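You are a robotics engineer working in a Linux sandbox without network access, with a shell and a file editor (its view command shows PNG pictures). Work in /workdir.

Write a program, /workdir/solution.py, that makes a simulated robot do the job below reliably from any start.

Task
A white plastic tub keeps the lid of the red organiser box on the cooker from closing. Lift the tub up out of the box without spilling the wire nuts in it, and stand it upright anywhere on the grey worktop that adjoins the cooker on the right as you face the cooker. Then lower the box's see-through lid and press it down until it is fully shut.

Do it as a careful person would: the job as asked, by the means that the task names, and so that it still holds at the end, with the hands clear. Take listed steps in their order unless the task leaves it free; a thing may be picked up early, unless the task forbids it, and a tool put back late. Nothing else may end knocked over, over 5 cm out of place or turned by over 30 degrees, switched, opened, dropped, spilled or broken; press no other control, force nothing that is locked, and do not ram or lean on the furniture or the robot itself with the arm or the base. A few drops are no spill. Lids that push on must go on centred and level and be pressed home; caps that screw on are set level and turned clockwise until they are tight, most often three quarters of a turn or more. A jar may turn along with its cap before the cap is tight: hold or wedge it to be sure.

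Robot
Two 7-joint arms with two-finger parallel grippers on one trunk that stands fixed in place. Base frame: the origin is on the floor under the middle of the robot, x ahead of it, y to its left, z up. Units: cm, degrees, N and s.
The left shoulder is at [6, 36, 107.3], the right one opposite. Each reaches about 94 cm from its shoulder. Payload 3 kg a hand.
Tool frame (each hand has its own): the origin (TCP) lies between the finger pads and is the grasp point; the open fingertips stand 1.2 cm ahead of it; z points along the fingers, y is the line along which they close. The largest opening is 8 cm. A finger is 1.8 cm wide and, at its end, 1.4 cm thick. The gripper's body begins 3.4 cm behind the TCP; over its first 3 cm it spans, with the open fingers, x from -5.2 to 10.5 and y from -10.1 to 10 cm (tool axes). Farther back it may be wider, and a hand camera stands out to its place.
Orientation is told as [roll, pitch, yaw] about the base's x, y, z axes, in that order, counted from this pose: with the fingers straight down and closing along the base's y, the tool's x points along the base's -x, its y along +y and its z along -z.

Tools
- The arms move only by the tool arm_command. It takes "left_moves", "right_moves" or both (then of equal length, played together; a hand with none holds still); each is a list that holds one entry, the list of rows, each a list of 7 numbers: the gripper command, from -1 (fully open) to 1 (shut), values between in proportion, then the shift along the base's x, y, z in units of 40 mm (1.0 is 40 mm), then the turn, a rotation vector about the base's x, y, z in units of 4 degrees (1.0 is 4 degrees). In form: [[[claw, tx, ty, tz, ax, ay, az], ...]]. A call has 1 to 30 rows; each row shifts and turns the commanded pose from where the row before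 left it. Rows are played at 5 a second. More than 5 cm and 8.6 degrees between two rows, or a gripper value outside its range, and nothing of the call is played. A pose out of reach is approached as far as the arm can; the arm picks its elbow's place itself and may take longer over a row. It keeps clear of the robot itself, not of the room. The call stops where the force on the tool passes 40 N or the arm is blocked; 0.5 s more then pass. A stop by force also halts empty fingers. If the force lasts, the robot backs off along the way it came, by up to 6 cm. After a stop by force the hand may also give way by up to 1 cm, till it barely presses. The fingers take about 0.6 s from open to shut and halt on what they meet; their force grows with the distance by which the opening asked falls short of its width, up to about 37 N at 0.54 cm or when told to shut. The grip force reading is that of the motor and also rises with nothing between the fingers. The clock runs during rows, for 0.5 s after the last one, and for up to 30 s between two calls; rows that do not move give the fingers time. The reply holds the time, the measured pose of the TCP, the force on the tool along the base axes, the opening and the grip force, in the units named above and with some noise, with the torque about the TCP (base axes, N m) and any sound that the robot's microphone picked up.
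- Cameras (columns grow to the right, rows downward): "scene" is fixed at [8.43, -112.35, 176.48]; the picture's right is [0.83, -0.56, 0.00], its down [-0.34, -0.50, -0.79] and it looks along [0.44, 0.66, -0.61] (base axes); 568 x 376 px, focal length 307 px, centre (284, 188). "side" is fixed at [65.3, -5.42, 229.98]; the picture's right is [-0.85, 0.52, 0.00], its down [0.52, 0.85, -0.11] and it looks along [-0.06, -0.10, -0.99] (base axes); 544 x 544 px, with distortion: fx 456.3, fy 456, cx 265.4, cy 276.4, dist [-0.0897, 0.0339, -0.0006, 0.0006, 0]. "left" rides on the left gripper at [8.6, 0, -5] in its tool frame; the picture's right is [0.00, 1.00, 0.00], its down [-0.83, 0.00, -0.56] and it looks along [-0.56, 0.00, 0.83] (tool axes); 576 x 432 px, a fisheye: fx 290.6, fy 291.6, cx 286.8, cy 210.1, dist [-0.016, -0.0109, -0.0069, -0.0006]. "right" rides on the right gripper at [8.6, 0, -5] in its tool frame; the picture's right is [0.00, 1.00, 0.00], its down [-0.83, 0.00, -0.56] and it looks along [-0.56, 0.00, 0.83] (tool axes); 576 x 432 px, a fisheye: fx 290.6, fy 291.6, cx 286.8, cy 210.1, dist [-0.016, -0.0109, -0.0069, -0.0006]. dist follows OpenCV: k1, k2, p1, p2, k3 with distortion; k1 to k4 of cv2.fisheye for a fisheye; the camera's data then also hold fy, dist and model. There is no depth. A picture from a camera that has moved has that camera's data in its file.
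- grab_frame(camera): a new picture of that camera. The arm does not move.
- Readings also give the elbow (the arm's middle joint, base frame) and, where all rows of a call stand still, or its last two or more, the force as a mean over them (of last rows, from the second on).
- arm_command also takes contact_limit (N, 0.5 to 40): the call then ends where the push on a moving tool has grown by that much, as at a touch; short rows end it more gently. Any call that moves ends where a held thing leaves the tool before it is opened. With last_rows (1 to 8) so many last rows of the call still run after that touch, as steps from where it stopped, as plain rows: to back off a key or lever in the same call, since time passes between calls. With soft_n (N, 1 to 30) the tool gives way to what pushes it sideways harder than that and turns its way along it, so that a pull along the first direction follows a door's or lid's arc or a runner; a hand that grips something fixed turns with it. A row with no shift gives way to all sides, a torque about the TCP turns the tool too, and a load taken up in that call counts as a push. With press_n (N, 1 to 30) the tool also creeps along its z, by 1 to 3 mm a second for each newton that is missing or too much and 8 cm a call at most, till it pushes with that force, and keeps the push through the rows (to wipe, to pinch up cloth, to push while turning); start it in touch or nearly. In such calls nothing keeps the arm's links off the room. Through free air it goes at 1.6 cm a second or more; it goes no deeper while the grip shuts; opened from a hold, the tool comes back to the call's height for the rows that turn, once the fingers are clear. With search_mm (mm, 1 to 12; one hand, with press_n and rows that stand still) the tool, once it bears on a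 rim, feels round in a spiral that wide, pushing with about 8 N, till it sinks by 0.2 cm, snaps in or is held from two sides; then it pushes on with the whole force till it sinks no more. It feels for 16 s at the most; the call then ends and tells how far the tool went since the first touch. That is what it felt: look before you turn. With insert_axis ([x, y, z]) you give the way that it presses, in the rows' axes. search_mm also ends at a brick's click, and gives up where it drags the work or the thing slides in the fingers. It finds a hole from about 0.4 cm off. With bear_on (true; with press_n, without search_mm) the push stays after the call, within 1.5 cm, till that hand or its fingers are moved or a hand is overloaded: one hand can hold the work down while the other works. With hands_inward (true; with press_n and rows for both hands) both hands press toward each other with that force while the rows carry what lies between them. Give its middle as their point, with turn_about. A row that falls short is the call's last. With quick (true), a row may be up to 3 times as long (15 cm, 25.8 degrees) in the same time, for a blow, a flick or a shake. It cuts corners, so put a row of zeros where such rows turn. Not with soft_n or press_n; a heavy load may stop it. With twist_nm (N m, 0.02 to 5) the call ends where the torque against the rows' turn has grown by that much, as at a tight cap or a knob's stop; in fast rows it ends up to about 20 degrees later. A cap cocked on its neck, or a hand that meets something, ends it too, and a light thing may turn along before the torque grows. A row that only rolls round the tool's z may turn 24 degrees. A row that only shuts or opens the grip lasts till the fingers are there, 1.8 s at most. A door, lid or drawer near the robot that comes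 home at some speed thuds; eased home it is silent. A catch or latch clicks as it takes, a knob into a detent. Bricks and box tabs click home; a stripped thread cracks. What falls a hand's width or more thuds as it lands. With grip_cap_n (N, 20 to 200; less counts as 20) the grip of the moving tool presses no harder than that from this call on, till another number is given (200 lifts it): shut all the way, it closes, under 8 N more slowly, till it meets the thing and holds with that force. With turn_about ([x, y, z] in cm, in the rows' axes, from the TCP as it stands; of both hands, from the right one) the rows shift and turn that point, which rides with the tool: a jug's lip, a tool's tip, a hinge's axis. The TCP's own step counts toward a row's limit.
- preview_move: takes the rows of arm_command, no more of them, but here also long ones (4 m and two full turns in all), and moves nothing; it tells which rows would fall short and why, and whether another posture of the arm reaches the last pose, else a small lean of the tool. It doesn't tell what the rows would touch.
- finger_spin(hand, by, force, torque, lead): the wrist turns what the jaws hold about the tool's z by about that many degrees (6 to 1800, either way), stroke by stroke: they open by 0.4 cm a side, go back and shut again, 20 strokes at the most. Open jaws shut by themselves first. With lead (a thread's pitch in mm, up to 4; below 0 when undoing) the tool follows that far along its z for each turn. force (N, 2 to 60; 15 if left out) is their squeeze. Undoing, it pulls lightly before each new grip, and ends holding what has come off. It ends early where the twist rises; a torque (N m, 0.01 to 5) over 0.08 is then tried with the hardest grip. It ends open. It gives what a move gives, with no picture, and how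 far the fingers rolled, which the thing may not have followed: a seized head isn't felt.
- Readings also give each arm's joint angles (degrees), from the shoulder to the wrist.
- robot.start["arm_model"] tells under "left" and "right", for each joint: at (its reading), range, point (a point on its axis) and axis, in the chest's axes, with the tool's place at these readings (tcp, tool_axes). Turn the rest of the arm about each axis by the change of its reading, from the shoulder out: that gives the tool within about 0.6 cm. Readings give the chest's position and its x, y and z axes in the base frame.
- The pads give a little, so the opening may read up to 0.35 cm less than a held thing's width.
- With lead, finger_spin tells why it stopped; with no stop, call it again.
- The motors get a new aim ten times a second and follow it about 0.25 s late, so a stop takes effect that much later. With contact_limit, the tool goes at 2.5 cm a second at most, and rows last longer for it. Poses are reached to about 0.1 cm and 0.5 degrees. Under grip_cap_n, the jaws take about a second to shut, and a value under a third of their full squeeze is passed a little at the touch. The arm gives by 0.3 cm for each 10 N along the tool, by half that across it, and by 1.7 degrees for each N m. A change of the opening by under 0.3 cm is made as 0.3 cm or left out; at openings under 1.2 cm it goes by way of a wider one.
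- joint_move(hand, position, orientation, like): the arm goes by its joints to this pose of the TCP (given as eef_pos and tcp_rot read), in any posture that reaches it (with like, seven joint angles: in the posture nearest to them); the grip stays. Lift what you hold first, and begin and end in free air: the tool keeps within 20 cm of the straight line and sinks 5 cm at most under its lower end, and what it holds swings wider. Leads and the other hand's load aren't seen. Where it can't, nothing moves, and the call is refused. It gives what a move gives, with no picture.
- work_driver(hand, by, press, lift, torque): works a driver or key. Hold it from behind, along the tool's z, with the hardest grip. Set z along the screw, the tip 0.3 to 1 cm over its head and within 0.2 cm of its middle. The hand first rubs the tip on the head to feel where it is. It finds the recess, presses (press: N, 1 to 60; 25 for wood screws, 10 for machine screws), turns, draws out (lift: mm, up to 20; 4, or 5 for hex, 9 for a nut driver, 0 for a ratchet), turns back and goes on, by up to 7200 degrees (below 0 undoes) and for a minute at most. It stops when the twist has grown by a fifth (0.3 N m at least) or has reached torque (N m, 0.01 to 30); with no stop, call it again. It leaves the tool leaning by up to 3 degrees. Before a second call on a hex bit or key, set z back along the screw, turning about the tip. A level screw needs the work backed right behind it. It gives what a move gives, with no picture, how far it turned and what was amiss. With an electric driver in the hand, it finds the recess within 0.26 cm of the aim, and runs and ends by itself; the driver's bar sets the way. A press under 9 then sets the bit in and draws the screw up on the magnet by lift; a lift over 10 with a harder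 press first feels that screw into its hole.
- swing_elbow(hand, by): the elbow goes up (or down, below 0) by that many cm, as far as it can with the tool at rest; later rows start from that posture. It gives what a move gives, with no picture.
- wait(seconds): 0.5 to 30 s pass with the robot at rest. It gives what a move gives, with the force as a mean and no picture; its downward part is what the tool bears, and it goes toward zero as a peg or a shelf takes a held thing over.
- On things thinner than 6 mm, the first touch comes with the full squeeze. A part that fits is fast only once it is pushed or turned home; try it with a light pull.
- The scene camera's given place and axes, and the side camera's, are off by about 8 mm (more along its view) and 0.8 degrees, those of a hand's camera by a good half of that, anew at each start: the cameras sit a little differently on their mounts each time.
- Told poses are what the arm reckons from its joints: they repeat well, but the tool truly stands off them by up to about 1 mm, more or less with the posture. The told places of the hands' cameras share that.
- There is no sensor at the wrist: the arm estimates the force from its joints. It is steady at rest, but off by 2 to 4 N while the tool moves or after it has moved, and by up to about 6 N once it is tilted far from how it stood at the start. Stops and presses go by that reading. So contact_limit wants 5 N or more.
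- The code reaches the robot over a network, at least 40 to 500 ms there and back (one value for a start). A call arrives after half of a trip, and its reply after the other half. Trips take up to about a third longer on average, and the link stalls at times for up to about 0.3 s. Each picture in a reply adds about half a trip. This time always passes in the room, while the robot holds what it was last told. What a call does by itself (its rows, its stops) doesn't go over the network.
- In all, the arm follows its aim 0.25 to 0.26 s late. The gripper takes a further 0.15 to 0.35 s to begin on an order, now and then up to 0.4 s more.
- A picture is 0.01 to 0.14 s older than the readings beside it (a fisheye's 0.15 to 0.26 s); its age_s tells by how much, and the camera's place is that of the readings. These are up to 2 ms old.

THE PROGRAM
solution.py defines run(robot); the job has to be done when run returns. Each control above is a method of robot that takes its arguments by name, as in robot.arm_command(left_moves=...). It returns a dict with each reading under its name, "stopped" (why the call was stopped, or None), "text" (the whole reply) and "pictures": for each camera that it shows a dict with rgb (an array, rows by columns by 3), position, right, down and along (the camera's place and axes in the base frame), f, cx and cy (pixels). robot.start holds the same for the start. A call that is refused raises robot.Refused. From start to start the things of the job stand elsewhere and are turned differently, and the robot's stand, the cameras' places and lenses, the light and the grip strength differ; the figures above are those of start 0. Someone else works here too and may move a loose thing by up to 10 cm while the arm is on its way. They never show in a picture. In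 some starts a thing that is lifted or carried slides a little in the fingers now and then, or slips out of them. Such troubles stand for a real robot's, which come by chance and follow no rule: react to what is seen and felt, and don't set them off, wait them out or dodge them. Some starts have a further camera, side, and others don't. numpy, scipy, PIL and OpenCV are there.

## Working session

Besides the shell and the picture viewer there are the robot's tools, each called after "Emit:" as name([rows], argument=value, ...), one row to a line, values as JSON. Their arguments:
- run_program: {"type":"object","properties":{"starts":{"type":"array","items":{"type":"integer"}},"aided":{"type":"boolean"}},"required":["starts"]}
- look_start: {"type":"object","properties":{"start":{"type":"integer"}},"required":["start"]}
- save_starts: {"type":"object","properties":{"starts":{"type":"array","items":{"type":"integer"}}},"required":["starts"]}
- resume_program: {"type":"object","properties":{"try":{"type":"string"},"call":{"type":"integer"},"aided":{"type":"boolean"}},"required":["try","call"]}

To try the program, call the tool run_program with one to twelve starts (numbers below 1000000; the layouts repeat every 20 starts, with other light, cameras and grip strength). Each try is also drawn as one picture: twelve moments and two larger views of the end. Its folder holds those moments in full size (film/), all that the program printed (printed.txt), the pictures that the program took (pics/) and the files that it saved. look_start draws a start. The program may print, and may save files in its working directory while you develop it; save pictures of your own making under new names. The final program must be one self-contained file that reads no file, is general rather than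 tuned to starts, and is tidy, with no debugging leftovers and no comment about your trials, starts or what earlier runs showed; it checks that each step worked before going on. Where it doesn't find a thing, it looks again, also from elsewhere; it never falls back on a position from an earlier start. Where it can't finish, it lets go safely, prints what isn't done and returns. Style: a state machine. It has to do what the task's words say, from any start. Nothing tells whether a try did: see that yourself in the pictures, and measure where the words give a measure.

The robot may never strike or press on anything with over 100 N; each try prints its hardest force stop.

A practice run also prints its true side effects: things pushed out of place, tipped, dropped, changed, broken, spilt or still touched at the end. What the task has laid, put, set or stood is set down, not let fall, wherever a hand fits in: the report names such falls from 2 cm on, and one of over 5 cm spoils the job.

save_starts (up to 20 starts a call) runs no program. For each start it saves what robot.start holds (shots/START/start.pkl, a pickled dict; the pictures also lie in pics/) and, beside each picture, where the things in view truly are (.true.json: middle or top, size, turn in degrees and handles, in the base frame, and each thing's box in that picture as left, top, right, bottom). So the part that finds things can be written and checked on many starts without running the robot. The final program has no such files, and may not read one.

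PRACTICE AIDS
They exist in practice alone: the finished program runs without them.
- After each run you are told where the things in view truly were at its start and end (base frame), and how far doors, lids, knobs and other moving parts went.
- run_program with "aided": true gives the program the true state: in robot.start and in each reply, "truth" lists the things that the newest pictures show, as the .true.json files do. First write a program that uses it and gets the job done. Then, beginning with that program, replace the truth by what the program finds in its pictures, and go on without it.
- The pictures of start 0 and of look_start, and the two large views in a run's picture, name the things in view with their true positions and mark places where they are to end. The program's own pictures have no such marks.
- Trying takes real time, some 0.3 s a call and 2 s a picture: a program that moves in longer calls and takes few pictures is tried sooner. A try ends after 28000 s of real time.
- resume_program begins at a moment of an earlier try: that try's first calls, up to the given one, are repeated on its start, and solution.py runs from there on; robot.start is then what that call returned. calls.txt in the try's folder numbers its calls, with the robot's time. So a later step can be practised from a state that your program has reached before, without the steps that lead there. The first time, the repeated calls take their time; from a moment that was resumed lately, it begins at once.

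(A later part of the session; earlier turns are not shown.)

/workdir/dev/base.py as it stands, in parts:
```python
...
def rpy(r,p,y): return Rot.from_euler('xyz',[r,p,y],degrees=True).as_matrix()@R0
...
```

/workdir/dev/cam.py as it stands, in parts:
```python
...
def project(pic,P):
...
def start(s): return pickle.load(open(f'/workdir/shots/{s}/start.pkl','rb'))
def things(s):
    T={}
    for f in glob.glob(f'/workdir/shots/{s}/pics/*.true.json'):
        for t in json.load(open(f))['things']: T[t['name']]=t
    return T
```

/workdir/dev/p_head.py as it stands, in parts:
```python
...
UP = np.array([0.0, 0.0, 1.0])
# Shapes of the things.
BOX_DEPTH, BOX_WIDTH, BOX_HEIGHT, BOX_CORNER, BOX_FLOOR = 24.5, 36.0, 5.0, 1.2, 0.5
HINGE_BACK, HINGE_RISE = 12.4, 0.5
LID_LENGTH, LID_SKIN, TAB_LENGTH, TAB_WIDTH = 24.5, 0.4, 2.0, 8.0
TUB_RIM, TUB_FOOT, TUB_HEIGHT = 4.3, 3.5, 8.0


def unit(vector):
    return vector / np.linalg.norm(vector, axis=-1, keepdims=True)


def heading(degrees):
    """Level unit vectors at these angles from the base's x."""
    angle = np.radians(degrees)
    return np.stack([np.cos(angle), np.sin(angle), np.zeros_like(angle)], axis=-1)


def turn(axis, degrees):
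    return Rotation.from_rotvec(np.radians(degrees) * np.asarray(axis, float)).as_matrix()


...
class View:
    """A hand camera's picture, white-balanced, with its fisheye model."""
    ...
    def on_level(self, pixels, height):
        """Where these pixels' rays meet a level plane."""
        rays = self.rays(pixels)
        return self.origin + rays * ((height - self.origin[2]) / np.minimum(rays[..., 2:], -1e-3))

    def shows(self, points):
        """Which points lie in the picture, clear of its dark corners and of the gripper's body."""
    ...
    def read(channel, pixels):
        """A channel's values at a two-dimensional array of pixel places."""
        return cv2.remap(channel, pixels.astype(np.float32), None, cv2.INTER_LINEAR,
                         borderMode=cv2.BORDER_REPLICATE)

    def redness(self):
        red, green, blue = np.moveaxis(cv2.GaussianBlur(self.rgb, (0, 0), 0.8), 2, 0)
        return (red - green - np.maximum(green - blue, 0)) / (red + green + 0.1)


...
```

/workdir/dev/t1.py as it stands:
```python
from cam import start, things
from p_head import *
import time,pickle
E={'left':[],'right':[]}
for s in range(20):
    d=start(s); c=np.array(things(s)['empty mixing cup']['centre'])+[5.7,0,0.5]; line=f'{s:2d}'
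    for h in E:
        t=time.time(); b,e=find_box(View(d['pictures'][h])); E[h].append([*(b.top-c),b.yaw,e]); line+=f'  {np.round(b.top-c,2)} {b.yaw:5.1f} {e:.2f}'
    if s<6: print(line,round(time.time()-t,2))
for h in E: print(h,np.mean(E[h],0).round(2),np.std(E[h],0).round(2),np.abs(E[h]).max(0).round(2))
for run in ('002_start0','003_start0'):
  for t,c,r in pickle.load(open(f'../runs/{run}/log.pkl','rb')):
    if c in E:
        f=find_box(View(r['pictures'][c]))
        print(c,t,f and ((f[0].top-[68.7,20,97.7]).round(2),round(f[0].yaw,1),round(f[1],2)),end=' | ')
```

View /workdir/v/z.png

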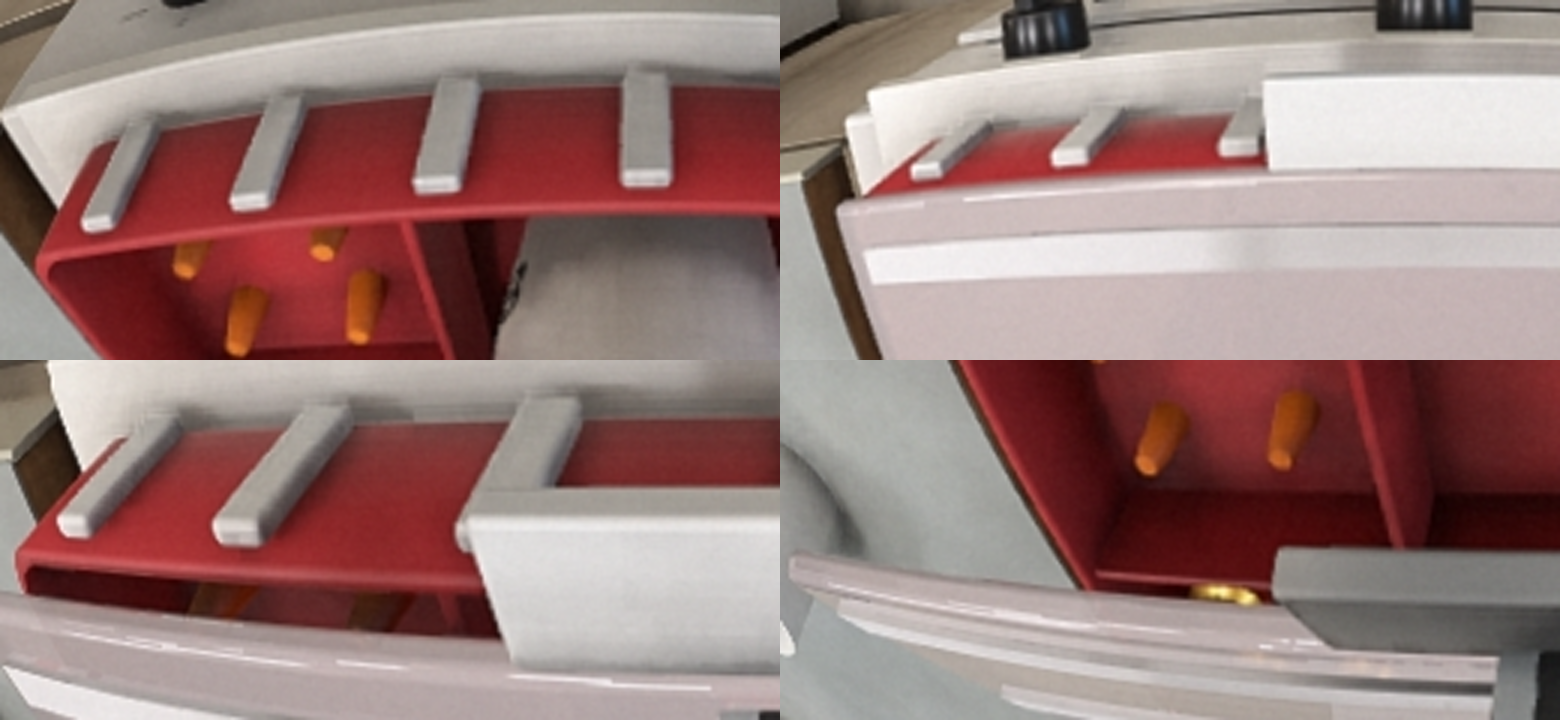

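```bash
cd /workdir/dev; python3 - <<'EOF'
s=open('p_head.py').read()
s=s.replace("""BOX_DEPTH, BOX_WIDTH, BOX_HEIGHT, BOX_CORNER, BOX_FLOOR = 24.5, 36.0, 5.0, 1.2, 0.5
HINGE_BACK, HINGE_RISE = 12.4, 0.5
LID_LENGTH, LID_SKIN, TAB_LENGTH, TAB_WIDTH = 24.5, 0.4, 2.0, 8.0
TUB_RIM, TUB_FOOT, TUB_HEIGHT = 4.3, 3.5, 8.0
""","""BOX_DEPTH, BOX_WIDTH, BOX_HEIGHT, BOX_WALL, BOX_FLOOR = 24.0, 36.0, 5.0, 0.4, 0.5
DIVIDER_ASIDE, DIVIDER_DROP = 5.9, 0.3
HINGE_BACK, HINGE_RISE = 12.15, 0.5
LID_LENGTH, LID_SKIN, TAB_LENGTH, TAB_WIDTH = 24.4, 0.4, 2.1, 8.0
TUB_RIM, TUB_FOOT, TUB_HEIGHT = 4.3, 3.5, 8.0
""")
s=s[:s.index("    def redness(self):")]
s+='''    def across(self, channel, points, tangents, offsets):
        """A channel's profiles across a curve: the points' pixels, their normals and the profiles."""
        pixels = self.pixels(points)
        normals = unit(self.pixels(points + 0.05 * tangents) - pixels + 1e-9)[:, ::-1] * [1.0, -1.0]
        return pixels, normals, self.read(channel, pixels[:, None] + offsets[:, None] * normals[:, None])

    def whiteness(self):
        return cv2.GaussianBlur(self.rgb[..., 1:].mean(axis=2), (0, 0), 0.7)

    def redness(self):
        red, green, blue = np.moveaxis(cv2.GaussianBlur(self.rgb, (0, 0), 0.7), 2, 0)
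        return red - green - np.maximum(green - blue, 0)


def segments(ends, spacing):
    """Points along straight segments, and their tangents."""
    points, tangents = [], []
    for first, last in np.asarray(ends, float):
        count = max(2, int(np.linalg.norm(last - first) / spacing))
        points.append(np.linspace(first, last, count))
        tangents.append(np.tile(unit(last - first), (count, 1)))
    return np.vstack(points), np.vstack(tangents)


def fit_ridges(view, channel, curve, pose, reaches, prior=lambda pose: []):
    """Shifts a pose until curve(pose) lies on thin bright lines of the channel.

    Returns the pose and the share of the curve that shows such a line.
    """
    for reach in reaches:
        points, tangents = curve(pose)
        offsets = np.arange(-reach - 2.0, reach + 2.1, 0.25)
        pixels, normals, profiles = view.across(channel, points, tangents, offsets)
        ridges = 2 * profiles[:, 8:-8] - profiles[:, :-16] - profiles[:, 16:]
        shift = offsets[8:-8][ridges.argmax(axis=1)]
        weight = np.clip(ridges.max(axis=1) / 0.08, 0, 1) * (np.abs(shift) < reach) * view.shows(points)
        found = pixels + shift[:, None] * normals

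        def gaps(trial):
            return ((view.pixels(curve(trial)[0]) - found) * normals).sum(axis=1)

        pose = least_squares(lambda trial: np.append(weight * gaps(trial), prior(trial)), pose,
                             loss="cauchy", f_scale=0.4 * reach, max_nfev=30).x
    return pose, float(np.mean(weight * (np.abs(gaps(pose)) < 1.0)))


@dataclass
class Box:
    """The organiser: the middle of its open top, the way from front to hinge, the lid's angle."""
    top: np.ndarray
    yaw: float
    lid: float = None

    @property
    def back(self):
        return heading(self.yaw)

    @property
    def left(self):
        return heading(self.yaw + 90.0)

    @property
    def axes(self):
        return np.array([self.back, self.left, UP])

    @property
    def hinge(self):
        return self.top + HINGE_BACK * self.back + HINGE_RISE * UP

    def lid_axes(self, angle):
        """Rows: outward from the hinge, along the hinge, out of the lid's upper face."""
        return np.array([-self.back, self.left, UP]) @ turn(self.left, angle).T

    def on_lid(self, angle, points):
        return self.hinge + np.asarray(points, float) @ self.lid_axes(angle)

    def local(self, points):
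        return (points - self.top) @ self.axes.T


def wall_tops():
    """The middle lines of the tops of the box's walls and dividers, in the box's own axes."""
    x, y = (BOX_DEPTH - BOX_WALL) / 2, (BOX_WIDTH - BOX_WALL) / 2
    lengthwise = [(-x, 0.0), (0.0, -DIVIDER_DROP), (x, 0.0)]
    crosswise = [(-y, 0.0), (-DIVIDER_ASIDE, -DIVIDER_DROP), (DIVIDER_ASIDE, -DIVIDER_DROP), (y, 0.0)]
    return segments([[(at, 1.5 - y, z), (at, y - 1.5, z)] for at, z in lengthwise]
                    + [[(1.5 - x, at, z), (x - 1.5, at, z)] for at, z in crosswise], 0.8)


def red_patches(view):
    """The edge pixels of the largest deep red patches in a picture."""
    red = view.redness() > 0.3 * (view.rgb[..., 0] + view.rgb[..., 1] + 0.1)
    red = ndimage.binary_opening(red, np.ones((2, 2)))
    labels, _ = ndimage.label(ndimage.binary_dilation(red, iterations=2))
    areas = np.bincount(labels[red], minlength=1)
    for label in np.argsort(-areas)[:3]:
        if areas[label] > 600:
            patch = red & (labels == label)
            yield np.argwhere(patch & ~ndimage.binary_erosion(patch))[:, ::-1].astype(float)


def box_behind(view, edge):
    """A rough pose (x, y, z, yaw) of the box whose red silhouette has these edge pixels."""
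    rays = view.rays(edge)
    forward = unit(rays.mean(axis=0))
    sideways = unit(np.cross(forward, view.axes[1]))
    directions = heading(np.arange(0.0, 360.0, 5.0))[:, :2] @ np.array([sideways, np.cross(forward, sideways)])
    half_depth, half_width = BOX_DEPTH / 2 - BOX_WALL, BOX_WIDTH / 2 - BOX_WALL
    corners = np.array([(x, y, z) for x in (-half_depth, half_depth) for y in (-half_width, half_width)
                        for z in (-BOX_WALL, BOX_WALL - BOX_HEIGHT)])

    def extents(vectors):
        return (vectors @ directions.T / np.maximum(vectors @ forward, 0.1)[:, None]).max(axis=0) * view.focal[0]

    flat = view.on_level(edge, view.origin[2] - 50.0) - view.origin
    middle, sides, angle = cv2.minAreaRect(flat[:, :2].astype(np.float32))
    scale = np.sqrt(BOX_DEPTH * BOX_WIDTH / max(sides[0] * sides[1], 1.0))
    yaw = (angle + (90.0 if sides[0] > sides[1] else 0.0) + 90.0) % 180.0 - 90.0
    seen = extents(rays)
    return least_squares(lambda pose: extents(pose[:3] + corners @ Box(pose[:3], pose[3]).axes - view.origin) - seen,
                         np.append(view.origin + scale * np.array([*middle, -50.0]), yaw), loss="soft_l1").x


def find_box(view, known=None):
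    """The box in a picture, fitted to the tops of its walls, or None."""
    points, tangents = wall_tops()

    def curve(pose):
        axes = Box(pose[:3], pose[3]).axes
        return pose[:3] + points @ axes, tangents @ axes

    guesses = [box_behind(view, edge) for edge in red_patches(view)]
    if known is not None:
        guesses.append(np.append(known.top, known.yaw))
    fits = [fit_ridges(view, view.redness(), curve, guess, (6, 4, 2, 2)) for guess in guesses]
    pose, share = max(fits, key=lambda fit: fit[1], default=(None, 0.0))
    return (Box(pose[:3], pose[3]), share) if share > 0.1 else None
'''
open('p_head.py','w').write(s)
EOF
sed -i 's/\[5.7,0,0.5\]/[5.95,0,0.5]/; s/\[68.7,20,97.7\]/[68.95,20,97.7]/' t1.py; python3 t1.py | sed 's/np.float64//g; s/array//g; s/[(),]//g; s/  */ /g'
```

```text
 0 [ 0.44 -0.18 -1.97] 0.3 0.83 [ 0.42 0.54 -1.1 ] -0.3 0.67 0.05
 1 [-0.1 0.19 -0.8 ] -0.6 0.76 [ 0.04 0.23 -0.94] 0.7 0.84 0.05
 2 [ 0.51 -0.15 -1.06] -0.7 0.85 [-0.89 0.38 0.34] -0.1 0.67 0.05
 3 [ 0.28 0.02 -1.24] -0.0 0.85 [-0.02 1.07 -1.06] 0.5 0.76 0.05
 4 [ 0.01 0.35 -1.16] 0.0 0.67 [ 0.62 0.59 -1.26] 0.4 0.81 0.05
 5 [-0.35 -0.08 -0.81] 0.3 0.85 [ 0.45 -0.07 -1.85] 0.4 0.72 0.05
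left [ 0.27 -0.16 -1.09 -0.11 0.79] [0.34 0.42 0.36 0.29 0.06] [1.03 0.92 1.97 0.73 0.87]
right [ 0.31 0.05 -0.96 0.15 0.76] [0.43 0.35 0.66 0.27 0.06] [1.21 1.07 1.85 0.7 0.85]
right wt [ 0.98 1.5 -1.56] -0.2 0.74 | left a [ 0.27 -0.23 -1.41] 0.3 0.8 | left b [ 0.29 -0.17 -1.2 ] 0.8 0.58 | left c [ 0.22 -0.18 -1.09] 0.4 0.67 | left d [ 1.07 -0.26 -1.1 ] 0.4 0.53 | left e [ 3.79 -0.29 -0.55] 0.4 0.42 | left f [ 0.13 -0.26 -1.5 ] 0.0 0.75 | right g [-0.23 0.75 -1.11] -0.2 0.76 | right h [-0.48 0.69 -0.6 ] 0.5 0.5 | right pre [ 2.71 6.52 -2.09] 1.3 0.2 | right at [ 0.86 8.25 -2.17] 0.7 0.1 | right shut None | right up None | right over [-20.86 89.85 -23.83] 10.4 0.18 | right down None | right open None | right off [-0.29 0.8 -0.72] 0.2 0.46 | left behind None | left 60 [ 3.5 -0.21 -0.96] 0.2 0.31 | left 40 [ 0.39 -0.23 -1.06] 0.3 0.62 | left 20 [ 0.61 -0.15 -1.07] 0.4 0.36 | left pp [ 0.52 -0.1 -1.13] 0.4 0.25 | left touch [ 64.98 24.64 -117.23] 0.8 0.45 | left end [ 13.48 -42.47 -66.84] 0.3 0.22 | 
```

```bash
cd /workdir/dev; cat > t3.py <<'EOF'
from cam import start, things
import p_head as P
from p_head import *
import pickle
from scipy.sparse import lil_matrix
def model(p):
    xf,xm,xb,y,yd,zw,zd=p
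    L=[[(at,-16,z),(at,16,z)] for at,z in ((xf,zw),(xm,zd),(xb,zw))]+[[(-10,at,z),(10,at,z)] for at,z in ((-y,zw),(-yd,zd),(yd,zd),(y,zw))]
    return segments(L,0.99)
D=[];ncam=0
def add(pic,c,k):
    v=View(pic); b,_=find_box(v,Box(c+[.3,0,-1],0.)); 
    pts,tan=model([-11.8,0,11.8,17.8,5.9,0,-.3]); pts=b.top+pts@b.axes; tan=tan@b.axes
    off=np.arange(-5,5.1,.25); px,nm,pr=v.across(v.redness(),pts,tan,off); rd=2*pr[:,8:-8]-pr[:,:-16]-pr[:,16:]
    sh=off[8:-8][rd.argmax(1)]; w=np.clip(rd.max(1)/.08,0,1)*(abs(sh)<3)*v.shows(pts)
    D.append((v,c,k,px+sh[:,None]*nm,nm,w))
for s in range(20):
    d=start(s); c=np.array(things(s)['empty mixing cup']['centre'])+[5.95,0,0.5]
    for h in ('left','right'): add(d['pictures'][h],c,ncam); ncam+=1
for run in ('002_start0','003_start0'):
  for t,c,r in pickle.load(open(f'../runs/{run}/log.pkl','rb')):
    if t in('a','b','c','d','f','wt','h','g','40','off') and c in ('left','right'): add(r['pictures'][c],np.array([68.95,20,97.7]),int(c=='right'))
def res(p,data=False):
    pts,_=model(p[:7]); out=[]
    for v,c,k,found,nm,w in D:
        e=p[7+6*k:13+6*k]; loc=((pts+c-v.origin)@v.axes.T-e[:3])@Rotation.from_rotvec(np.radians(e[3:])).as_matrix()
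        out.append(w*((v.pixels(loc@v.axes+v.origin)-found)*nm).sum(1))
    return np.array(out) if data else np.r_[np.ravel(out),p[7:]/.3*1.0]
m=len(D[0][5]); n=len(D); S=lil_matrix((n*m+6*ncam,7+6*ncam)); S[:n*m,:7]=1
for i,d in enumerate(D): S[i*m:i*m+m,7+6*d[2]:13+6*d[2]]=1
for j in range(6*ncam): S[n*m+j,7+j]=1
r=least_squares(res,np.r_[-11.5,0,11.5,17.5,5.8,0,-.3,np.zeros(6*ncam)],jac_sparsity=S,loss='soft_l1',max_nfev=60)
print(r.x[:7].round(2)); print(np.abs(res(r.x,True)).mean(1).round(2)); e=r.x[7:].reshape(-1,6); print(e.std(0).round(2),e.mean(0).round(2)); print(e[:2].round(2))
EOF
python3 t3.py
```

```text
[-11.69   0.07  11.51  17.69   5.99  -0.4   -0.59]
[0.44 0.41 0.28 0.29 0.26 0.38 0.33 0.32 0.29 0.3  0.26 0.37 0.31 0.31
 0.27 0.35 0.26 0.29 0.3  0.32 0.28 0.34 0.31 0.33 0.29 0.37 0.31 0.35
 0.26 0.29 0.33 0.26 0.33 0.3  0.31 0.3  0.28 0.39 0.31 0.38 0.37 0.38
 0.61 0.56 0.37 0.39 0.39 0.46 0.41 0.54]
[0.26 0.23 0.4  0.28 0.24 0.23] [ 0.09 -0.09 -0.03 -0.19  0.12  0.01]
[[ 0.05  0.18 -0.57 -0.24  0.12  0.31]
 [-0.59 -0.47  0.15 -0.67  0.36 -0.22]]
```

```bash
cd /workdir/dev; python3 - <<'EOF'
s=open('p_head.py').read()
s=s.replace("""BOX_DEPTH, BOX_WIDTH, BOX_HEIGHT, BOX_WALL, BOX_FLOOR = 24.0, 36.0, 5.0, 0.4, 0.5
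DIVIDER_ASIDE, DIVIDER_DROP = 5.9, 0.3
HINGE_BACK, HINGE_RISE = 12.15, 0.5
""","""BOX_DEPTH, BOX_WIDTH, BOX_HEIGHT, BOX_WALL, BOX_FLOOR = 23.8, 36.0, 4.6, 0.6, 0.5
DIVIDER_ASIDE, DIVIDER_DROP = 6.0, 0.2
HINGE_BACK, HINGE_RISE = 12.25, 0.9
""")
s=s.replace("for z in (-BOX_WALL, BOX_WALL - BOX_HEIGHT)","for z in (0.0, BOX_WALL - BOX_HEIGHT)")
s+='''

def lid_scores(view, box, angles):
    half, tab, end = BOX_WIDTH / 2, TAB_WIDTH / 2, LID_LENGTH + TAB_LENGTH
    edges = [[(6, -half), (LID_LENGTH, -half)], [(LID_LENGTH, half), (6, half)],
             [(LID_LENGTH, -half), (LID_LENGTH, -tab)], [(LID_LENGTH, tab), (LID_LENGTH, half)],
             [(end, -tab), (end, tab)]]
    points, tangents = segments(np.pad(edges, ((0, 0), (0, 0), (0, 1))), 0.4)
    offsets = np.arange(-3.0, 3.1, 1.0)
    channels = (view.whiteness(), 3.0 * view.redness())
    scores = []
    for angle in angles:
        placed = box.on_lid(angle, points)
        steps = []
        for channel in channels:
            profiles = view.across(channel, placed, tangents @ box.lid_axes(angle), offsets)[2]
            steps.append(ndimage.uniform_filter1d(profiles[:, 2:] - profiles[:, :-2], 5, axis=0))
        strength = np.hypot(*steps) @ np.array([1, 2, 3, 2, 1]) / 9
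        scores.append(np.mean(np.tanh(strength / 0.08) * view.shows(placed)))
    return np.array(scores)


@dataclass
class Tub:
    """The middle of the tub's rim and the axis that points out of its mouth."""
    rim: np.ndarray
    axis: np.ndarray

    @property
    def tilt(self):
        return float(np.degrees(np.arccos(np.clip(self.axis[2], -1, 1))))

    @property
    def foot(self):
        return self.rim - TUB_HEIGHT * self.axis


def ring_candidates(view, middle, span):
    """The likeliest middles of a level rim at the height of middle and within span of it."""
    cell, margin = 0.2, 26
    size = int(span / cell) + margin
    steps = cell * np.arange(-size, size + 1)
    grid = middle + np.stack(np.broadcast_arrays(steps[:, None], steps[None, :], 0.0), axis=-1)
    blur = max(0.3, 0.4 * cell * view.focal[0] / np.linalg.norm(middle - view.origin))
    flat = view.read(cv2.GaussianBlur(view.whiteness(), (0, 0), blur), view.pixels(grid))
    shown = view.shows(grid)
    inner = 2 * (size - margin) + 1

    def shifted(image, by):
        row, column = margin + np.rint(by[:2] / cell).astype(int)
        return image[row:row + inner, column:column + inner]

    score = np.zeros((inner, inner), np.float32)
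    for way in heading(np.arange(0.0, 360.0, 7.5)):
        inside, on, outside = (shifted(flat, (TUB_RIM + step) * way) for step in (-0.45, 0.0, 0.45))
        score += np.clip(2 * on - inside - outside, -0.1, 0.1) * shifted(shown, TUB_RIM * way)
    peaks = np.argwhere(score == ndimage.maximum_filter(score, 15))
    peaks = sorted(peaks, key=lambda peak: -score[tuple(peak)])[:2]
    return [(score[tuple(peak)], grid[peak[0] + margin, peak[1] + margin]) for peak in peaks]


def fit_tub(view, guess, stiffness, reaches=(5, 3, 2, 2)):
    """Fits the rim, starting from a guess; stiffness is how firmly the guess's axis is kept."""
    ring = heading(np.arange(0.0, 360.0, 4.0))
    start = Rotation.align_vectors([guess.axis], [UP])[0]

    def axes(pose):
        return (start * Rotation.from_rotvec(np.radians([pose[3], pose[4], 0.0]))).as_matrix().T

    def curve(pose):
        return pose[:3] + TUB_RIM * ring @ axes(pose), np.cross(UP, ring) @ axes(pose)

    pose, share = fit_ridges(view, view.whiteness(), curve, np.append(guess.rim, [0.0, 0.0]), reaches,
                             prior=lambda pose: stiffness * pose[3:])
    return Tub(pose[:3], axes(pose)[2]), share


def find_tub(view, middle, span, heights=(0.0,)):
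    """The tub with its rim within span of middle and at about one of these heights over it, or None."""
    candidates = [found for height in heights for found in ring_candidates(view, middle + height * UP, span)]
    candidates.sort(key=lambda found: -found[0])
    fits = [fit_tub(view, Tub(rim, UP), 0.1) for _, rim in candidates[:4]]
    return max(fits, key=lambda fit: fit[1])
'''
open('p_head.py','w').write(s)
EOF
cat > t4.py <<'EOF'
from cam import start, things
from p_head import *
import time,pickle,glob
np.set_printoptions(suppress=True,linewidth=200)
A=np.arange(-2,105,1.)
def lid(v,b):
    sc=lid_scores(v,b,A); i=sc.argmax(); o=np.where(abs(A-A[i])>6,sc,0)
    return A[i],sc[i],A[o.argmax()],o.max()
E={'left':[],'right':[]}
for s in range(20):
    d=start(s); c=np.array(things(s)['empty mixing cup']['centre'])
    for h in E:
        t=time.time(); v=View(d['pictures'][h]); b,e=find_box(v); tb,sh=find_tub(v,b.top+3.9*UP,20); 
        E[h].append([*(b.top-c-[5.85,0,.1]),e,*(tb.rim-c-4*UP),tb.tilt,sh,*lid(v,b),time.time()-t])
for h in E: print(h); print(np.array([np.mean(E[h],0),np.std(E[h],0),np.min(E[h],0),np.max(E[h],0)]).round(2))
for run in ('002_start0','003_start0'):
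  for t,c,r in pickle.load(open(f'../runs/{run}/log.pkl','rb')):
    T={x['name']:x for x in r['truth']}
    if c=='left':
        v=View(r['pictures'][c]); f=find_box(v,Box(np.array([68.85,20,97.3]),0.)) ; b=f[0] if f and f[1]>.55 else Box(np.array([69.1,19.8,97.]),0.)
        print(t,T['screw organiser lid']['now'],np.round(lid(v,b),2),end=' | ')
print()
for run in sorted(glob.glob('../runs/00[34]*/')):
  for t,c,r in pickle.load(open(run+'log.pkl','rb')):
    T={x['name']:x for x in r['truth']}
    if c=='right' and t in('pre','off'):
        cu=np.array(T['empty mixing cup']['centre'])+4*UP; v=View(r['pictures'][c]); tb,sh=find_tub(v,cu+[3,3,.3],14); _,s2=find_tub(v,cu+[0,-16,.3],8)
        print(t,(tb.rim-cu).round(2),round(tb.tilt,1),round(sh,2),round(s2,2),end='\n' if t=='off' else ' | ')
EOF
python3 t4.py
```

```text
left
[[ 0.05 -0.15 -0.35  0.91 -0.22 -0.1  -0.17  0.54  1.    0.55  0.99 61.9   0.86  0.15]
 [ 0.33  0.41  0.34  0.02  0.3   0.38  0.42  0.48  0.    1.63  0.01 21.95  0.07  0.  ]
 [-0.56 -0.9  -1.16  0.86 -0.77 -0.77 -1.31  0.02  0.99 -2.    0.96  8.    0.72  0.15]
 [ 0.81  0.63  0.26  0.95  0.46  0.6   0.63  2.08  1.    4.    1.   72.    0.96  0.16]]
right
[[ 0.01 -0.22 -0.13  0.83  0.03 -0.05 -0.31  0.71  1.   -0.5   0.99 44.6   0.8   0.15]
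 [ 0.41  0.36  0.65  0.04  0.54  0.42  0.73  0.3   0.    1.53  0.01 32.33  0.05  0.01]
 [-1.15 -0.59 -1.15  0.73 -1.14 -0.71 -1.99  0.18  0.99 -2.    0.96  5.    0.69  0.15]
 [ 0.84  0.75  1.09  0.88  1.45  0.86  0.86  1.23  1.    2.    1.   72.    0.87  0.17]]
a 72.0 [-2.    0.97  5.    0.73] | b 72.0 [-2.    0.9   5.    0.47] | c 72.0 [-2.    0.96  5.    0.39] | d 72.0 [-2.    0.89 23.    0.45] | e 72.0 [72.    0.63 65.    0.55] | f 72.0 [-2.    0.95 71.    0.78] | behind 72.0 [71.    0.53 80.    0.26] | 60 60.2 [59.    0.5  -2.    0.33] | 40 39.2 [-2.    0.86  5.    0.55] | 20 19.0 [-2.    0.66 19.    0.61] | pp 9.3 [8.   0.75 1.   0.53] | touch 2.4 [ 1.    0.58 10.    0.11] | end -0.0 [-2.    0.91  7.    0.36] | 
pre [-0.93 14.32  0.46] 3.7 0.45 0.1 | off [-0.56 -0.05  0.16] 1.1 1.0 0.1
pre [-0.41 -1.11  0.79] 4.5 0.43 0.13 | off [-7.1  12.17  0.79] 2.2 0.37 0.12
pre [-0.1  -0.26  0.37] 1.0 0.97 0.11 | off [-0.16 -0.24  0.42] 1.2 1.0 0.13
pre [ 9.03 13.41  0.44] 5.1 0.47 0.15 | off [-0.27 -0.2  -0.03] 0.6 0.68 0.14
pre [-0.06 -0.32  0.27] 0.9 0.91 0.12 | off [-0.07 -0.23  0.3 ] 0.5 0.99 0.09
pre [ 0.1  -0.72  0.39] 1.0 0.96 0.12 | off [ 0.1  -0.74  0.45] 1.2 0.99 0.08
pre [-2.9  13.92  0.11] 3.9 0.45 0.13 | off [ 0.33 -0.27  0.02] 0.9 0.99 0.11
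pre [ 0.17 -0.69  0.28] 0.5 0.97 0.16 | off [ 0.2  -0.6   0.31] 0.4 0.99 0.12
pre [ 7.6  13.    0.67] 3.1 0.45 0.12 | off [-0.2   0.3   0.09] 0.8 1.0 0.13
```

```bash
cd /workdir/dev; python3 - <<'EOF'
s=open('p_head.py').read()
s=s.replace("""    channels = (view.whiteness(), 3.0 * view.redness())
""","""    channels = (view.whiteness(), 3.0 * view.redness())
    face = np.stack(np.meshgrid(np.arange(2.0, LID_LENGTH - 1), np.arange(2 - half, half - 1), 0.0), axis=-1)[:, :, 0]
    bare = view.deep_red().astype(np.float32)
""")
s=s.replace("""        scores.append(np.mean(np.tanh(strength / 0.08) * view.shows(placed)))""","""        covered = box.on_lid(angle, face)
        uncovered = np.mean(view.read(bare, view.pixels(covered)) * view.shows(covered))
        scores.append(np.mean(np.tanh(strength / 0.08) * view.shows(placed)) - uncovered)""")
s=s.replace("""        return red - green - np.maximum(green - blue, 0)
""","""        return red - green - np.maximum(green - blue, 0)

    def deep_red(self):
        \"\"\"Where the box shows bare; behind its lid it looks pale.\"\"\"
        return self.redness() > 0.3 * (self.rgb[..., 0] + self.rgb[..., 1] + 0.1)
""")
s=s.replace("""    red = view.redness() > 0.3 * (view.rgb[..., 0] + view.rgb[..., 1] + 0.1)
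    red = ndimage.binary_opening(red, np.ones((2, 2)))""","""    red = ndimage.binary_opening(view.deep_red(), np.ones((2, 2)))""")
s=s.replace("heights=(0.0,)","heights=(-1.2, -0.6, 0.0, 0.6, 1.2)")
open('p_head.py','w').write(s)
EOF
python3 t4.py
```

```text
left
[[ 0.05 -0.15 -0.35  0.91 -0.22 -0.1  -0.17  0.53  1.   71.15  0.85 50.9   0.5   0.3 ]
 [ 0.33  0.41  0.34  0.02  0.3   0.38  0.42  0.46  0.    0.36  0.07 14.57  0.04  0.01]
 [-0.56 -0.9  -1.16  0.86 -0.76 -0.78 -1.32  0.1   0.99 71.    0.72 40.    0.4   0.29]
 [ 0.81  0.63  0.26  0.95  0.44  0.61  0.67  2.07  1.   72.    0.96 95.    0.58  0.33]]
right
[[ 0.01 -0.22 -0.13  0.83  0.02 -0.05 -0.3   0.73  1.   70.9   0.78 42.9   0.64  0.3 ]
 [ 0.41  0.36  0.65  0.04  0.54  0.42  0.73  0.3   0.    0.54  0.04  3.13  0.03  0.01]
 [-1.15 -0.59 -1.15  0.73 -1.16 -0.71 -1.99  0.24  0.99 70.    0.69 37.    0.58  0.29]
 [ 0.84  0.75  1.09  0.88  1.45  0.9   0.88  1.36  1.   72.    0.84 49.    0.69  0.31]]
a 72.0 [70.    0.67 79.    0.47] | b 72.0 [31.    0.3  -2.    0.26] | c 72.0 [-2.    0.33 29.    0.13] | d 72.0 [23.    0.45 31.    0.38] | e 72.0 [72.    0.63 65.    0.55] | f 72.0 [71.    0.78 80.    0.43] | behind 72.0 [71.    0.53 80.    0.26] | 60 60.2 [59.    0.5  72.    0.25] | 40 39.2 [38.    0.54 47.    0.41] | 20 19.0 [19.    0.61 26.    0.31] | pp 9.3 [8.   0.75 1.   0.48] | touch 2.4 [ 1.    0.58 10.    0.11] | end -0.0 [-2.    0.91  7.    0.36] | 
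pre [-0.55 -0.1   0.12] 0.9 0.99 0.17 | off [-0.56 -0.05  0.16] 1.1 1.0 0.11
pre [-0.38 -1.26  1.16] 0.6 0.91 0.14 | off [-0.45 -1.24  1.22] 1.1 0.99 0.13
pre [-0.1  -0.26  0.37] 1.0 0.97 0.15 | off [-0.16 -0.24  0.42] 1.2 1.0 0.13
pre [-0.28 -0.2  -0.09] 0.8 0.98 0.15 | off [-0.25 -0.18 -0.04] 0.9 0.98 0.14
pre [-0.06 -0.32  0.27] 0.9 0.92 0.12 | off [-0.07 -0.23  0.3 ] 0.5 0.99 0.12
pre [ 0.1  -0.73  0.39] 1.1 0.98 0.17 | off [ 0.1  -0.74  0.45] 1.2 1.0 0.12
pre [ 0.28 -0.34 -0.09] 0.9 0.98 0.16 | off [ 0.34 -0.27  0.02] 0.9 0.99 0.14
pre [ 0.17 -0.68  0.28] 0.5 0.97 0.13 | off [ 0.2  -0.6   0.31] 0.5 1.0 0.12
pre [-0.17  0.18  0.04] 0.9 0.99 0.17 | off [-0.2   0.3   0.09] 0.8 1.0 0.15
```

```bash
cd /workdir/dev; cat > t5.py <<'EOF'
from cam import *
from base import rpy
out=[]
S=[pickle.load(open(f'../runs/004_start20/log.pkl','rb'))]
def seg(a,b,n=25): return np.linspace(a,b,n)
def show(pic,p,R,w):
    k=3; x0,y0=120,265
    im=cv2.resize(pic['rgb'][y0:y0+110,x0:x0+340,::-1],None,fx=k,fy=k,interpolation=cv2.INTER_CUBIC)
    for s in (-1,1):
        c=[(.9,s*w/2,1.2),(.9,s*(w/2+1.4),1.2),(.9,s*w/2,-1),(-.9,s*w/2,1.2)]
        P=np.vstack([seg(c[0],c[i]) for i in (1,2,3)])@R.T+p
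        for q in (project(pic,P)+.5-[x0,y0])*k-.5: cv2.circle(im,(int(round(q[0])),int(round(q[1]))),1,(0,255,0),-1)
    out.append(im)
for s,h in ((0,'left'),(10,'right'),(13,'right')):
    d=start(s); show(d['pictures'][h],np.array(d[h+'_eef_pos']),rpy(*d[h+'_tcp_rot']),d[h+'_gripper_width'])
cv2.imwrite('../v/z.png',np.vstack(out))
EOF
python3 t5.py
```

```text
(no output)
```

View /workdir/v/z.png

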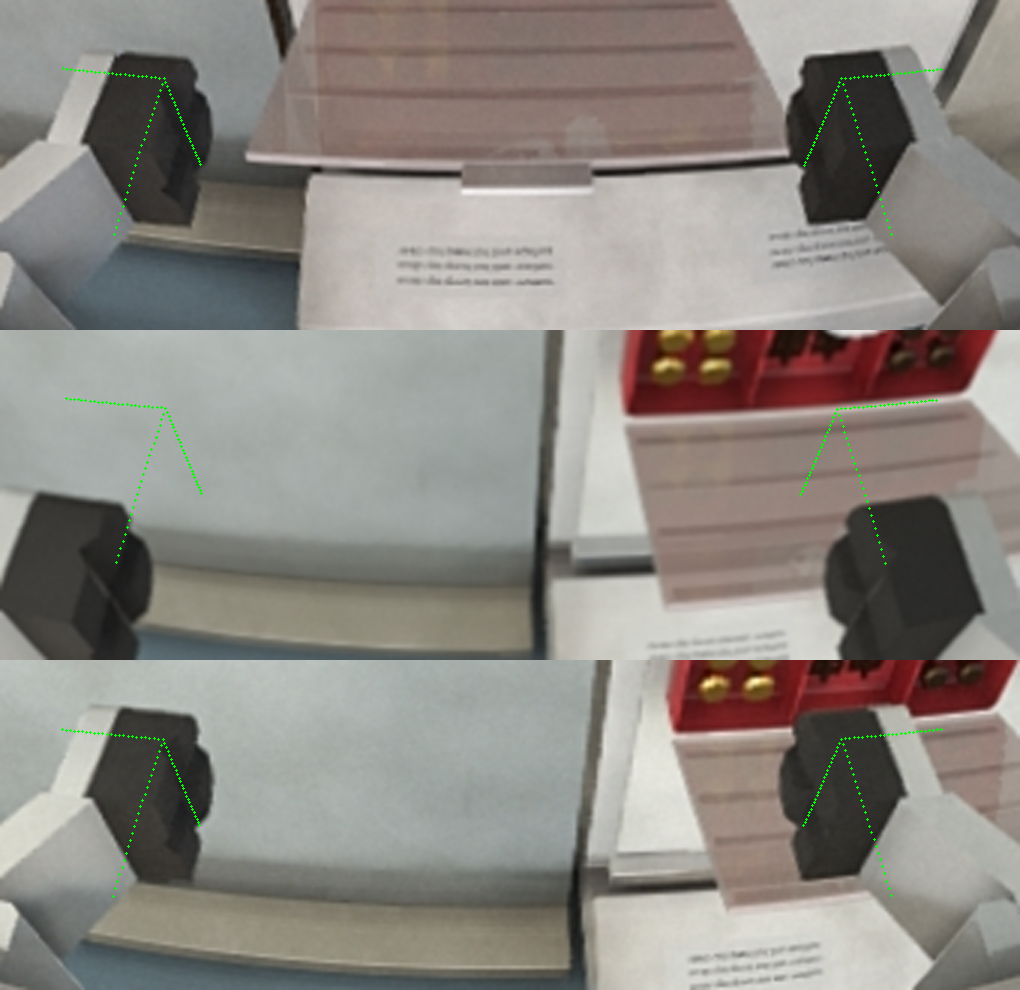

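```bash
cd /workdir/dev; cat > t6.py <<'EOF'
from cam import start, things
from base import rpy
from p_head import *
import pickle,glob,time
from scipy.optimize import minimize
np.set_printoptions(suppress=True,linewidth=200)
def template(PAD):
    half,tip,thick=PAD
    edge=0.07; dark=[];light=[]
    for y in np.linspace(0.15,thick-0.15,8): dark.append((y,tip-edge)); light.append((y,tip+edge))
    for z in np.linspace(tip-1.5,tip-0.15,8): dark.append((thick-edge,z)); light.append((thick+edge,z))
    dark+=[(y,z) for y in(0.3,thick-.3) for z in (tip-.4,tip-1.2)]
    f=lambda L:np.array([(half,s*(4+y),z) for y,z in L for s in(-1,1)])
    return f(dark),f(light)
def calib(v,p,R,PAD=(0.9,1.2,0.95)):
    dk,lt=template(PAD); pts=p+np.vstack([dk,lt])@R.T; w=np.r_[np.full(len(dk),1/len(dk)),np.full(len(lt),-1/len(lt))]
    g=cv2.GaussianBlur(v.rgb.max(2),(0,0),1.0); darkness=np.clip((0.5-g)/0.25,0,1)
    best=np.zeros(3)
    for step,n in((0.12,(10,10,18)),(0.03,(5,5,8))):
        G=best+step*np.stack(np.meshgrid(*[np.arange(-k,k+1) for k in n]),-1).reshape(-1,3)@v.axes
        sc=v.read(darkness,v.pixels(pts[None]-G[:,None]))@w; best=G[sc.argmax()]
    return best,sc.max()
if __name__=='__main__':
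    E=[];acc=0
    for s in range(20):
        d=start(s); c=np.array(things(s)['empty mixing cup']['centre'])
        for h in('left','right'):
            v=View(d['pictures'][h]); p=np.array(d[h+'_eef_pos']); R=rpy(*d[h+'_tcp_rot']); t=time.time(); e,sc=calib(v,p,R); t=time.time()-t
            v.origin=v.origin+e; b,_=find_box(v); E.append([*(v.axes@e),sc,*(b.top-c-[5.85,0,.1]),t])
            Y,Z=np.meshgrid(np.arange(-7,7,.012),np.arange(2.2,-2.5,-.012)); acc=acc+v.read(v.rgb,v.pixels(p+np.stack([Y*0+.9,Y,Z],-1)@R.T))/40
    E=np.array(E); print(np.array([E.mean(0),E.std(0),E.min(0),E.max(0)]).round(2))
    cv2.imwrite('../v/z.png',np.clip(acc[...,::-1]*230,0,255).astype(np.uint8))
    for run in sorted(glob.glob('../runs/00[34]*/')):
        s=int(run.split('start')[1][:-1]); import json
        pic=json.load(open(run+'pics/000_right.json')); pic['rgb']=cv2.imread(run+'pics/000_right.png')[...,::-1]; v=View(pic)
        d=start(s%20); p=np.array(d['right_eef_pos']); R=rpy(*d['right_tcp_rot'])
        R=np.c_[-.8272*v.axes[1]-.562*v.axes[2],v.axes[0],-.562*v.axes[1]+.8272*v.axes[2]]; p=v.origin-R@[8.6,0,-5.04]
        e,sc=calib(v,p,R); e=v.axes@e
        for t,c,r in pickle.load(open(run+'log.pkl','rb')):
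            T={x['name']:x for x in r['truth']}
            if c=='right' and t in('pre','off'):
                cu=np.array(T['empty mixing cup']['centre'])+4*UP; v=View(r['pictures'][c]); v.origin=v.origin+e@v.axes; tb,sh=find_tub(v,cu+[3,3,.3],14)
                print(t,e.round(2),round(sc,2),(tb.rim-cu).round(2),end='\n' if t=='off' else ' | ')
EOF
python3 t6.py
```

```text
[[ 0.01 -0.16  0.05  0.84 -0.07 -0.17 -0.37  0.14]
 [ 0.29  0.23  0.54  0.05  0.25  0.25  0.29  0.03]
 [-0.57 -0.72 -1.08  0.69 -0.5  -0.72 -1.08  0.12]
 [ 0.63  0.27  1.44  0.94  0.67  0.38  0.41  0.26]]
pre [-0.42 -0.21 -0.06] 0.84 [-0.18 -0.39  0.06] | off [-0.42 -0.21 -0.06] 0.84 [-0.19 -0.35  0.09]
pre [-0.3  -0.15  1.32] 0.81 [ 0.03 -0.41  0.17] | off [-0.3  -0.15  1.32] 0.81 [-0.04 -0.4   0.24]
pre [ 0.06 -0.24  0.18] 0.81 [-0.12 -0.29  0.06] | off [ 0.06 -0.24  0.18] 0.81 [-0.19 -0.27  0.11]
pre [-0.27  0.06 -0.27] 0.81 [-0.04 -0.35  0.17] | off [-0.27  0.06 -0.27] 0.81 [-0.01 -0.33  0.22]
pre [ 0.06 -0.15  0.06] 0.73 [-0.1  -0.38  0.11] | off [ 0.06 -0.15  0.06] 0.73 [-0.11 -0.29  0.15]
pre [0.21 0.03 0.45] 0.81 [-0.08 -0.38  0.08] | off [0.21 0.03 0.45] 0.81 [-0.07 -0.39  0.14]
pre [ 0.42  0.12 -0.12] 0.72 [-0.15 -0.34  0.03] | off [ 0.42  0.12 -0.12] 0.72 [-0.1  -0.28  0.14]
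pre [0.27 0.18 0.39] 0.79 [-0.09 -0.28  0.11] | off [0.27 0.18 0.39] 0.79 [-0.05 -0.19  0.14]
pre [-0.06 -0.36 -0.42] 0.86 [-0.11 -0.37  0.08] | off [-0.06 -0.36 -0.42] 0.86 [-0.14 -0.25  0.12]
```

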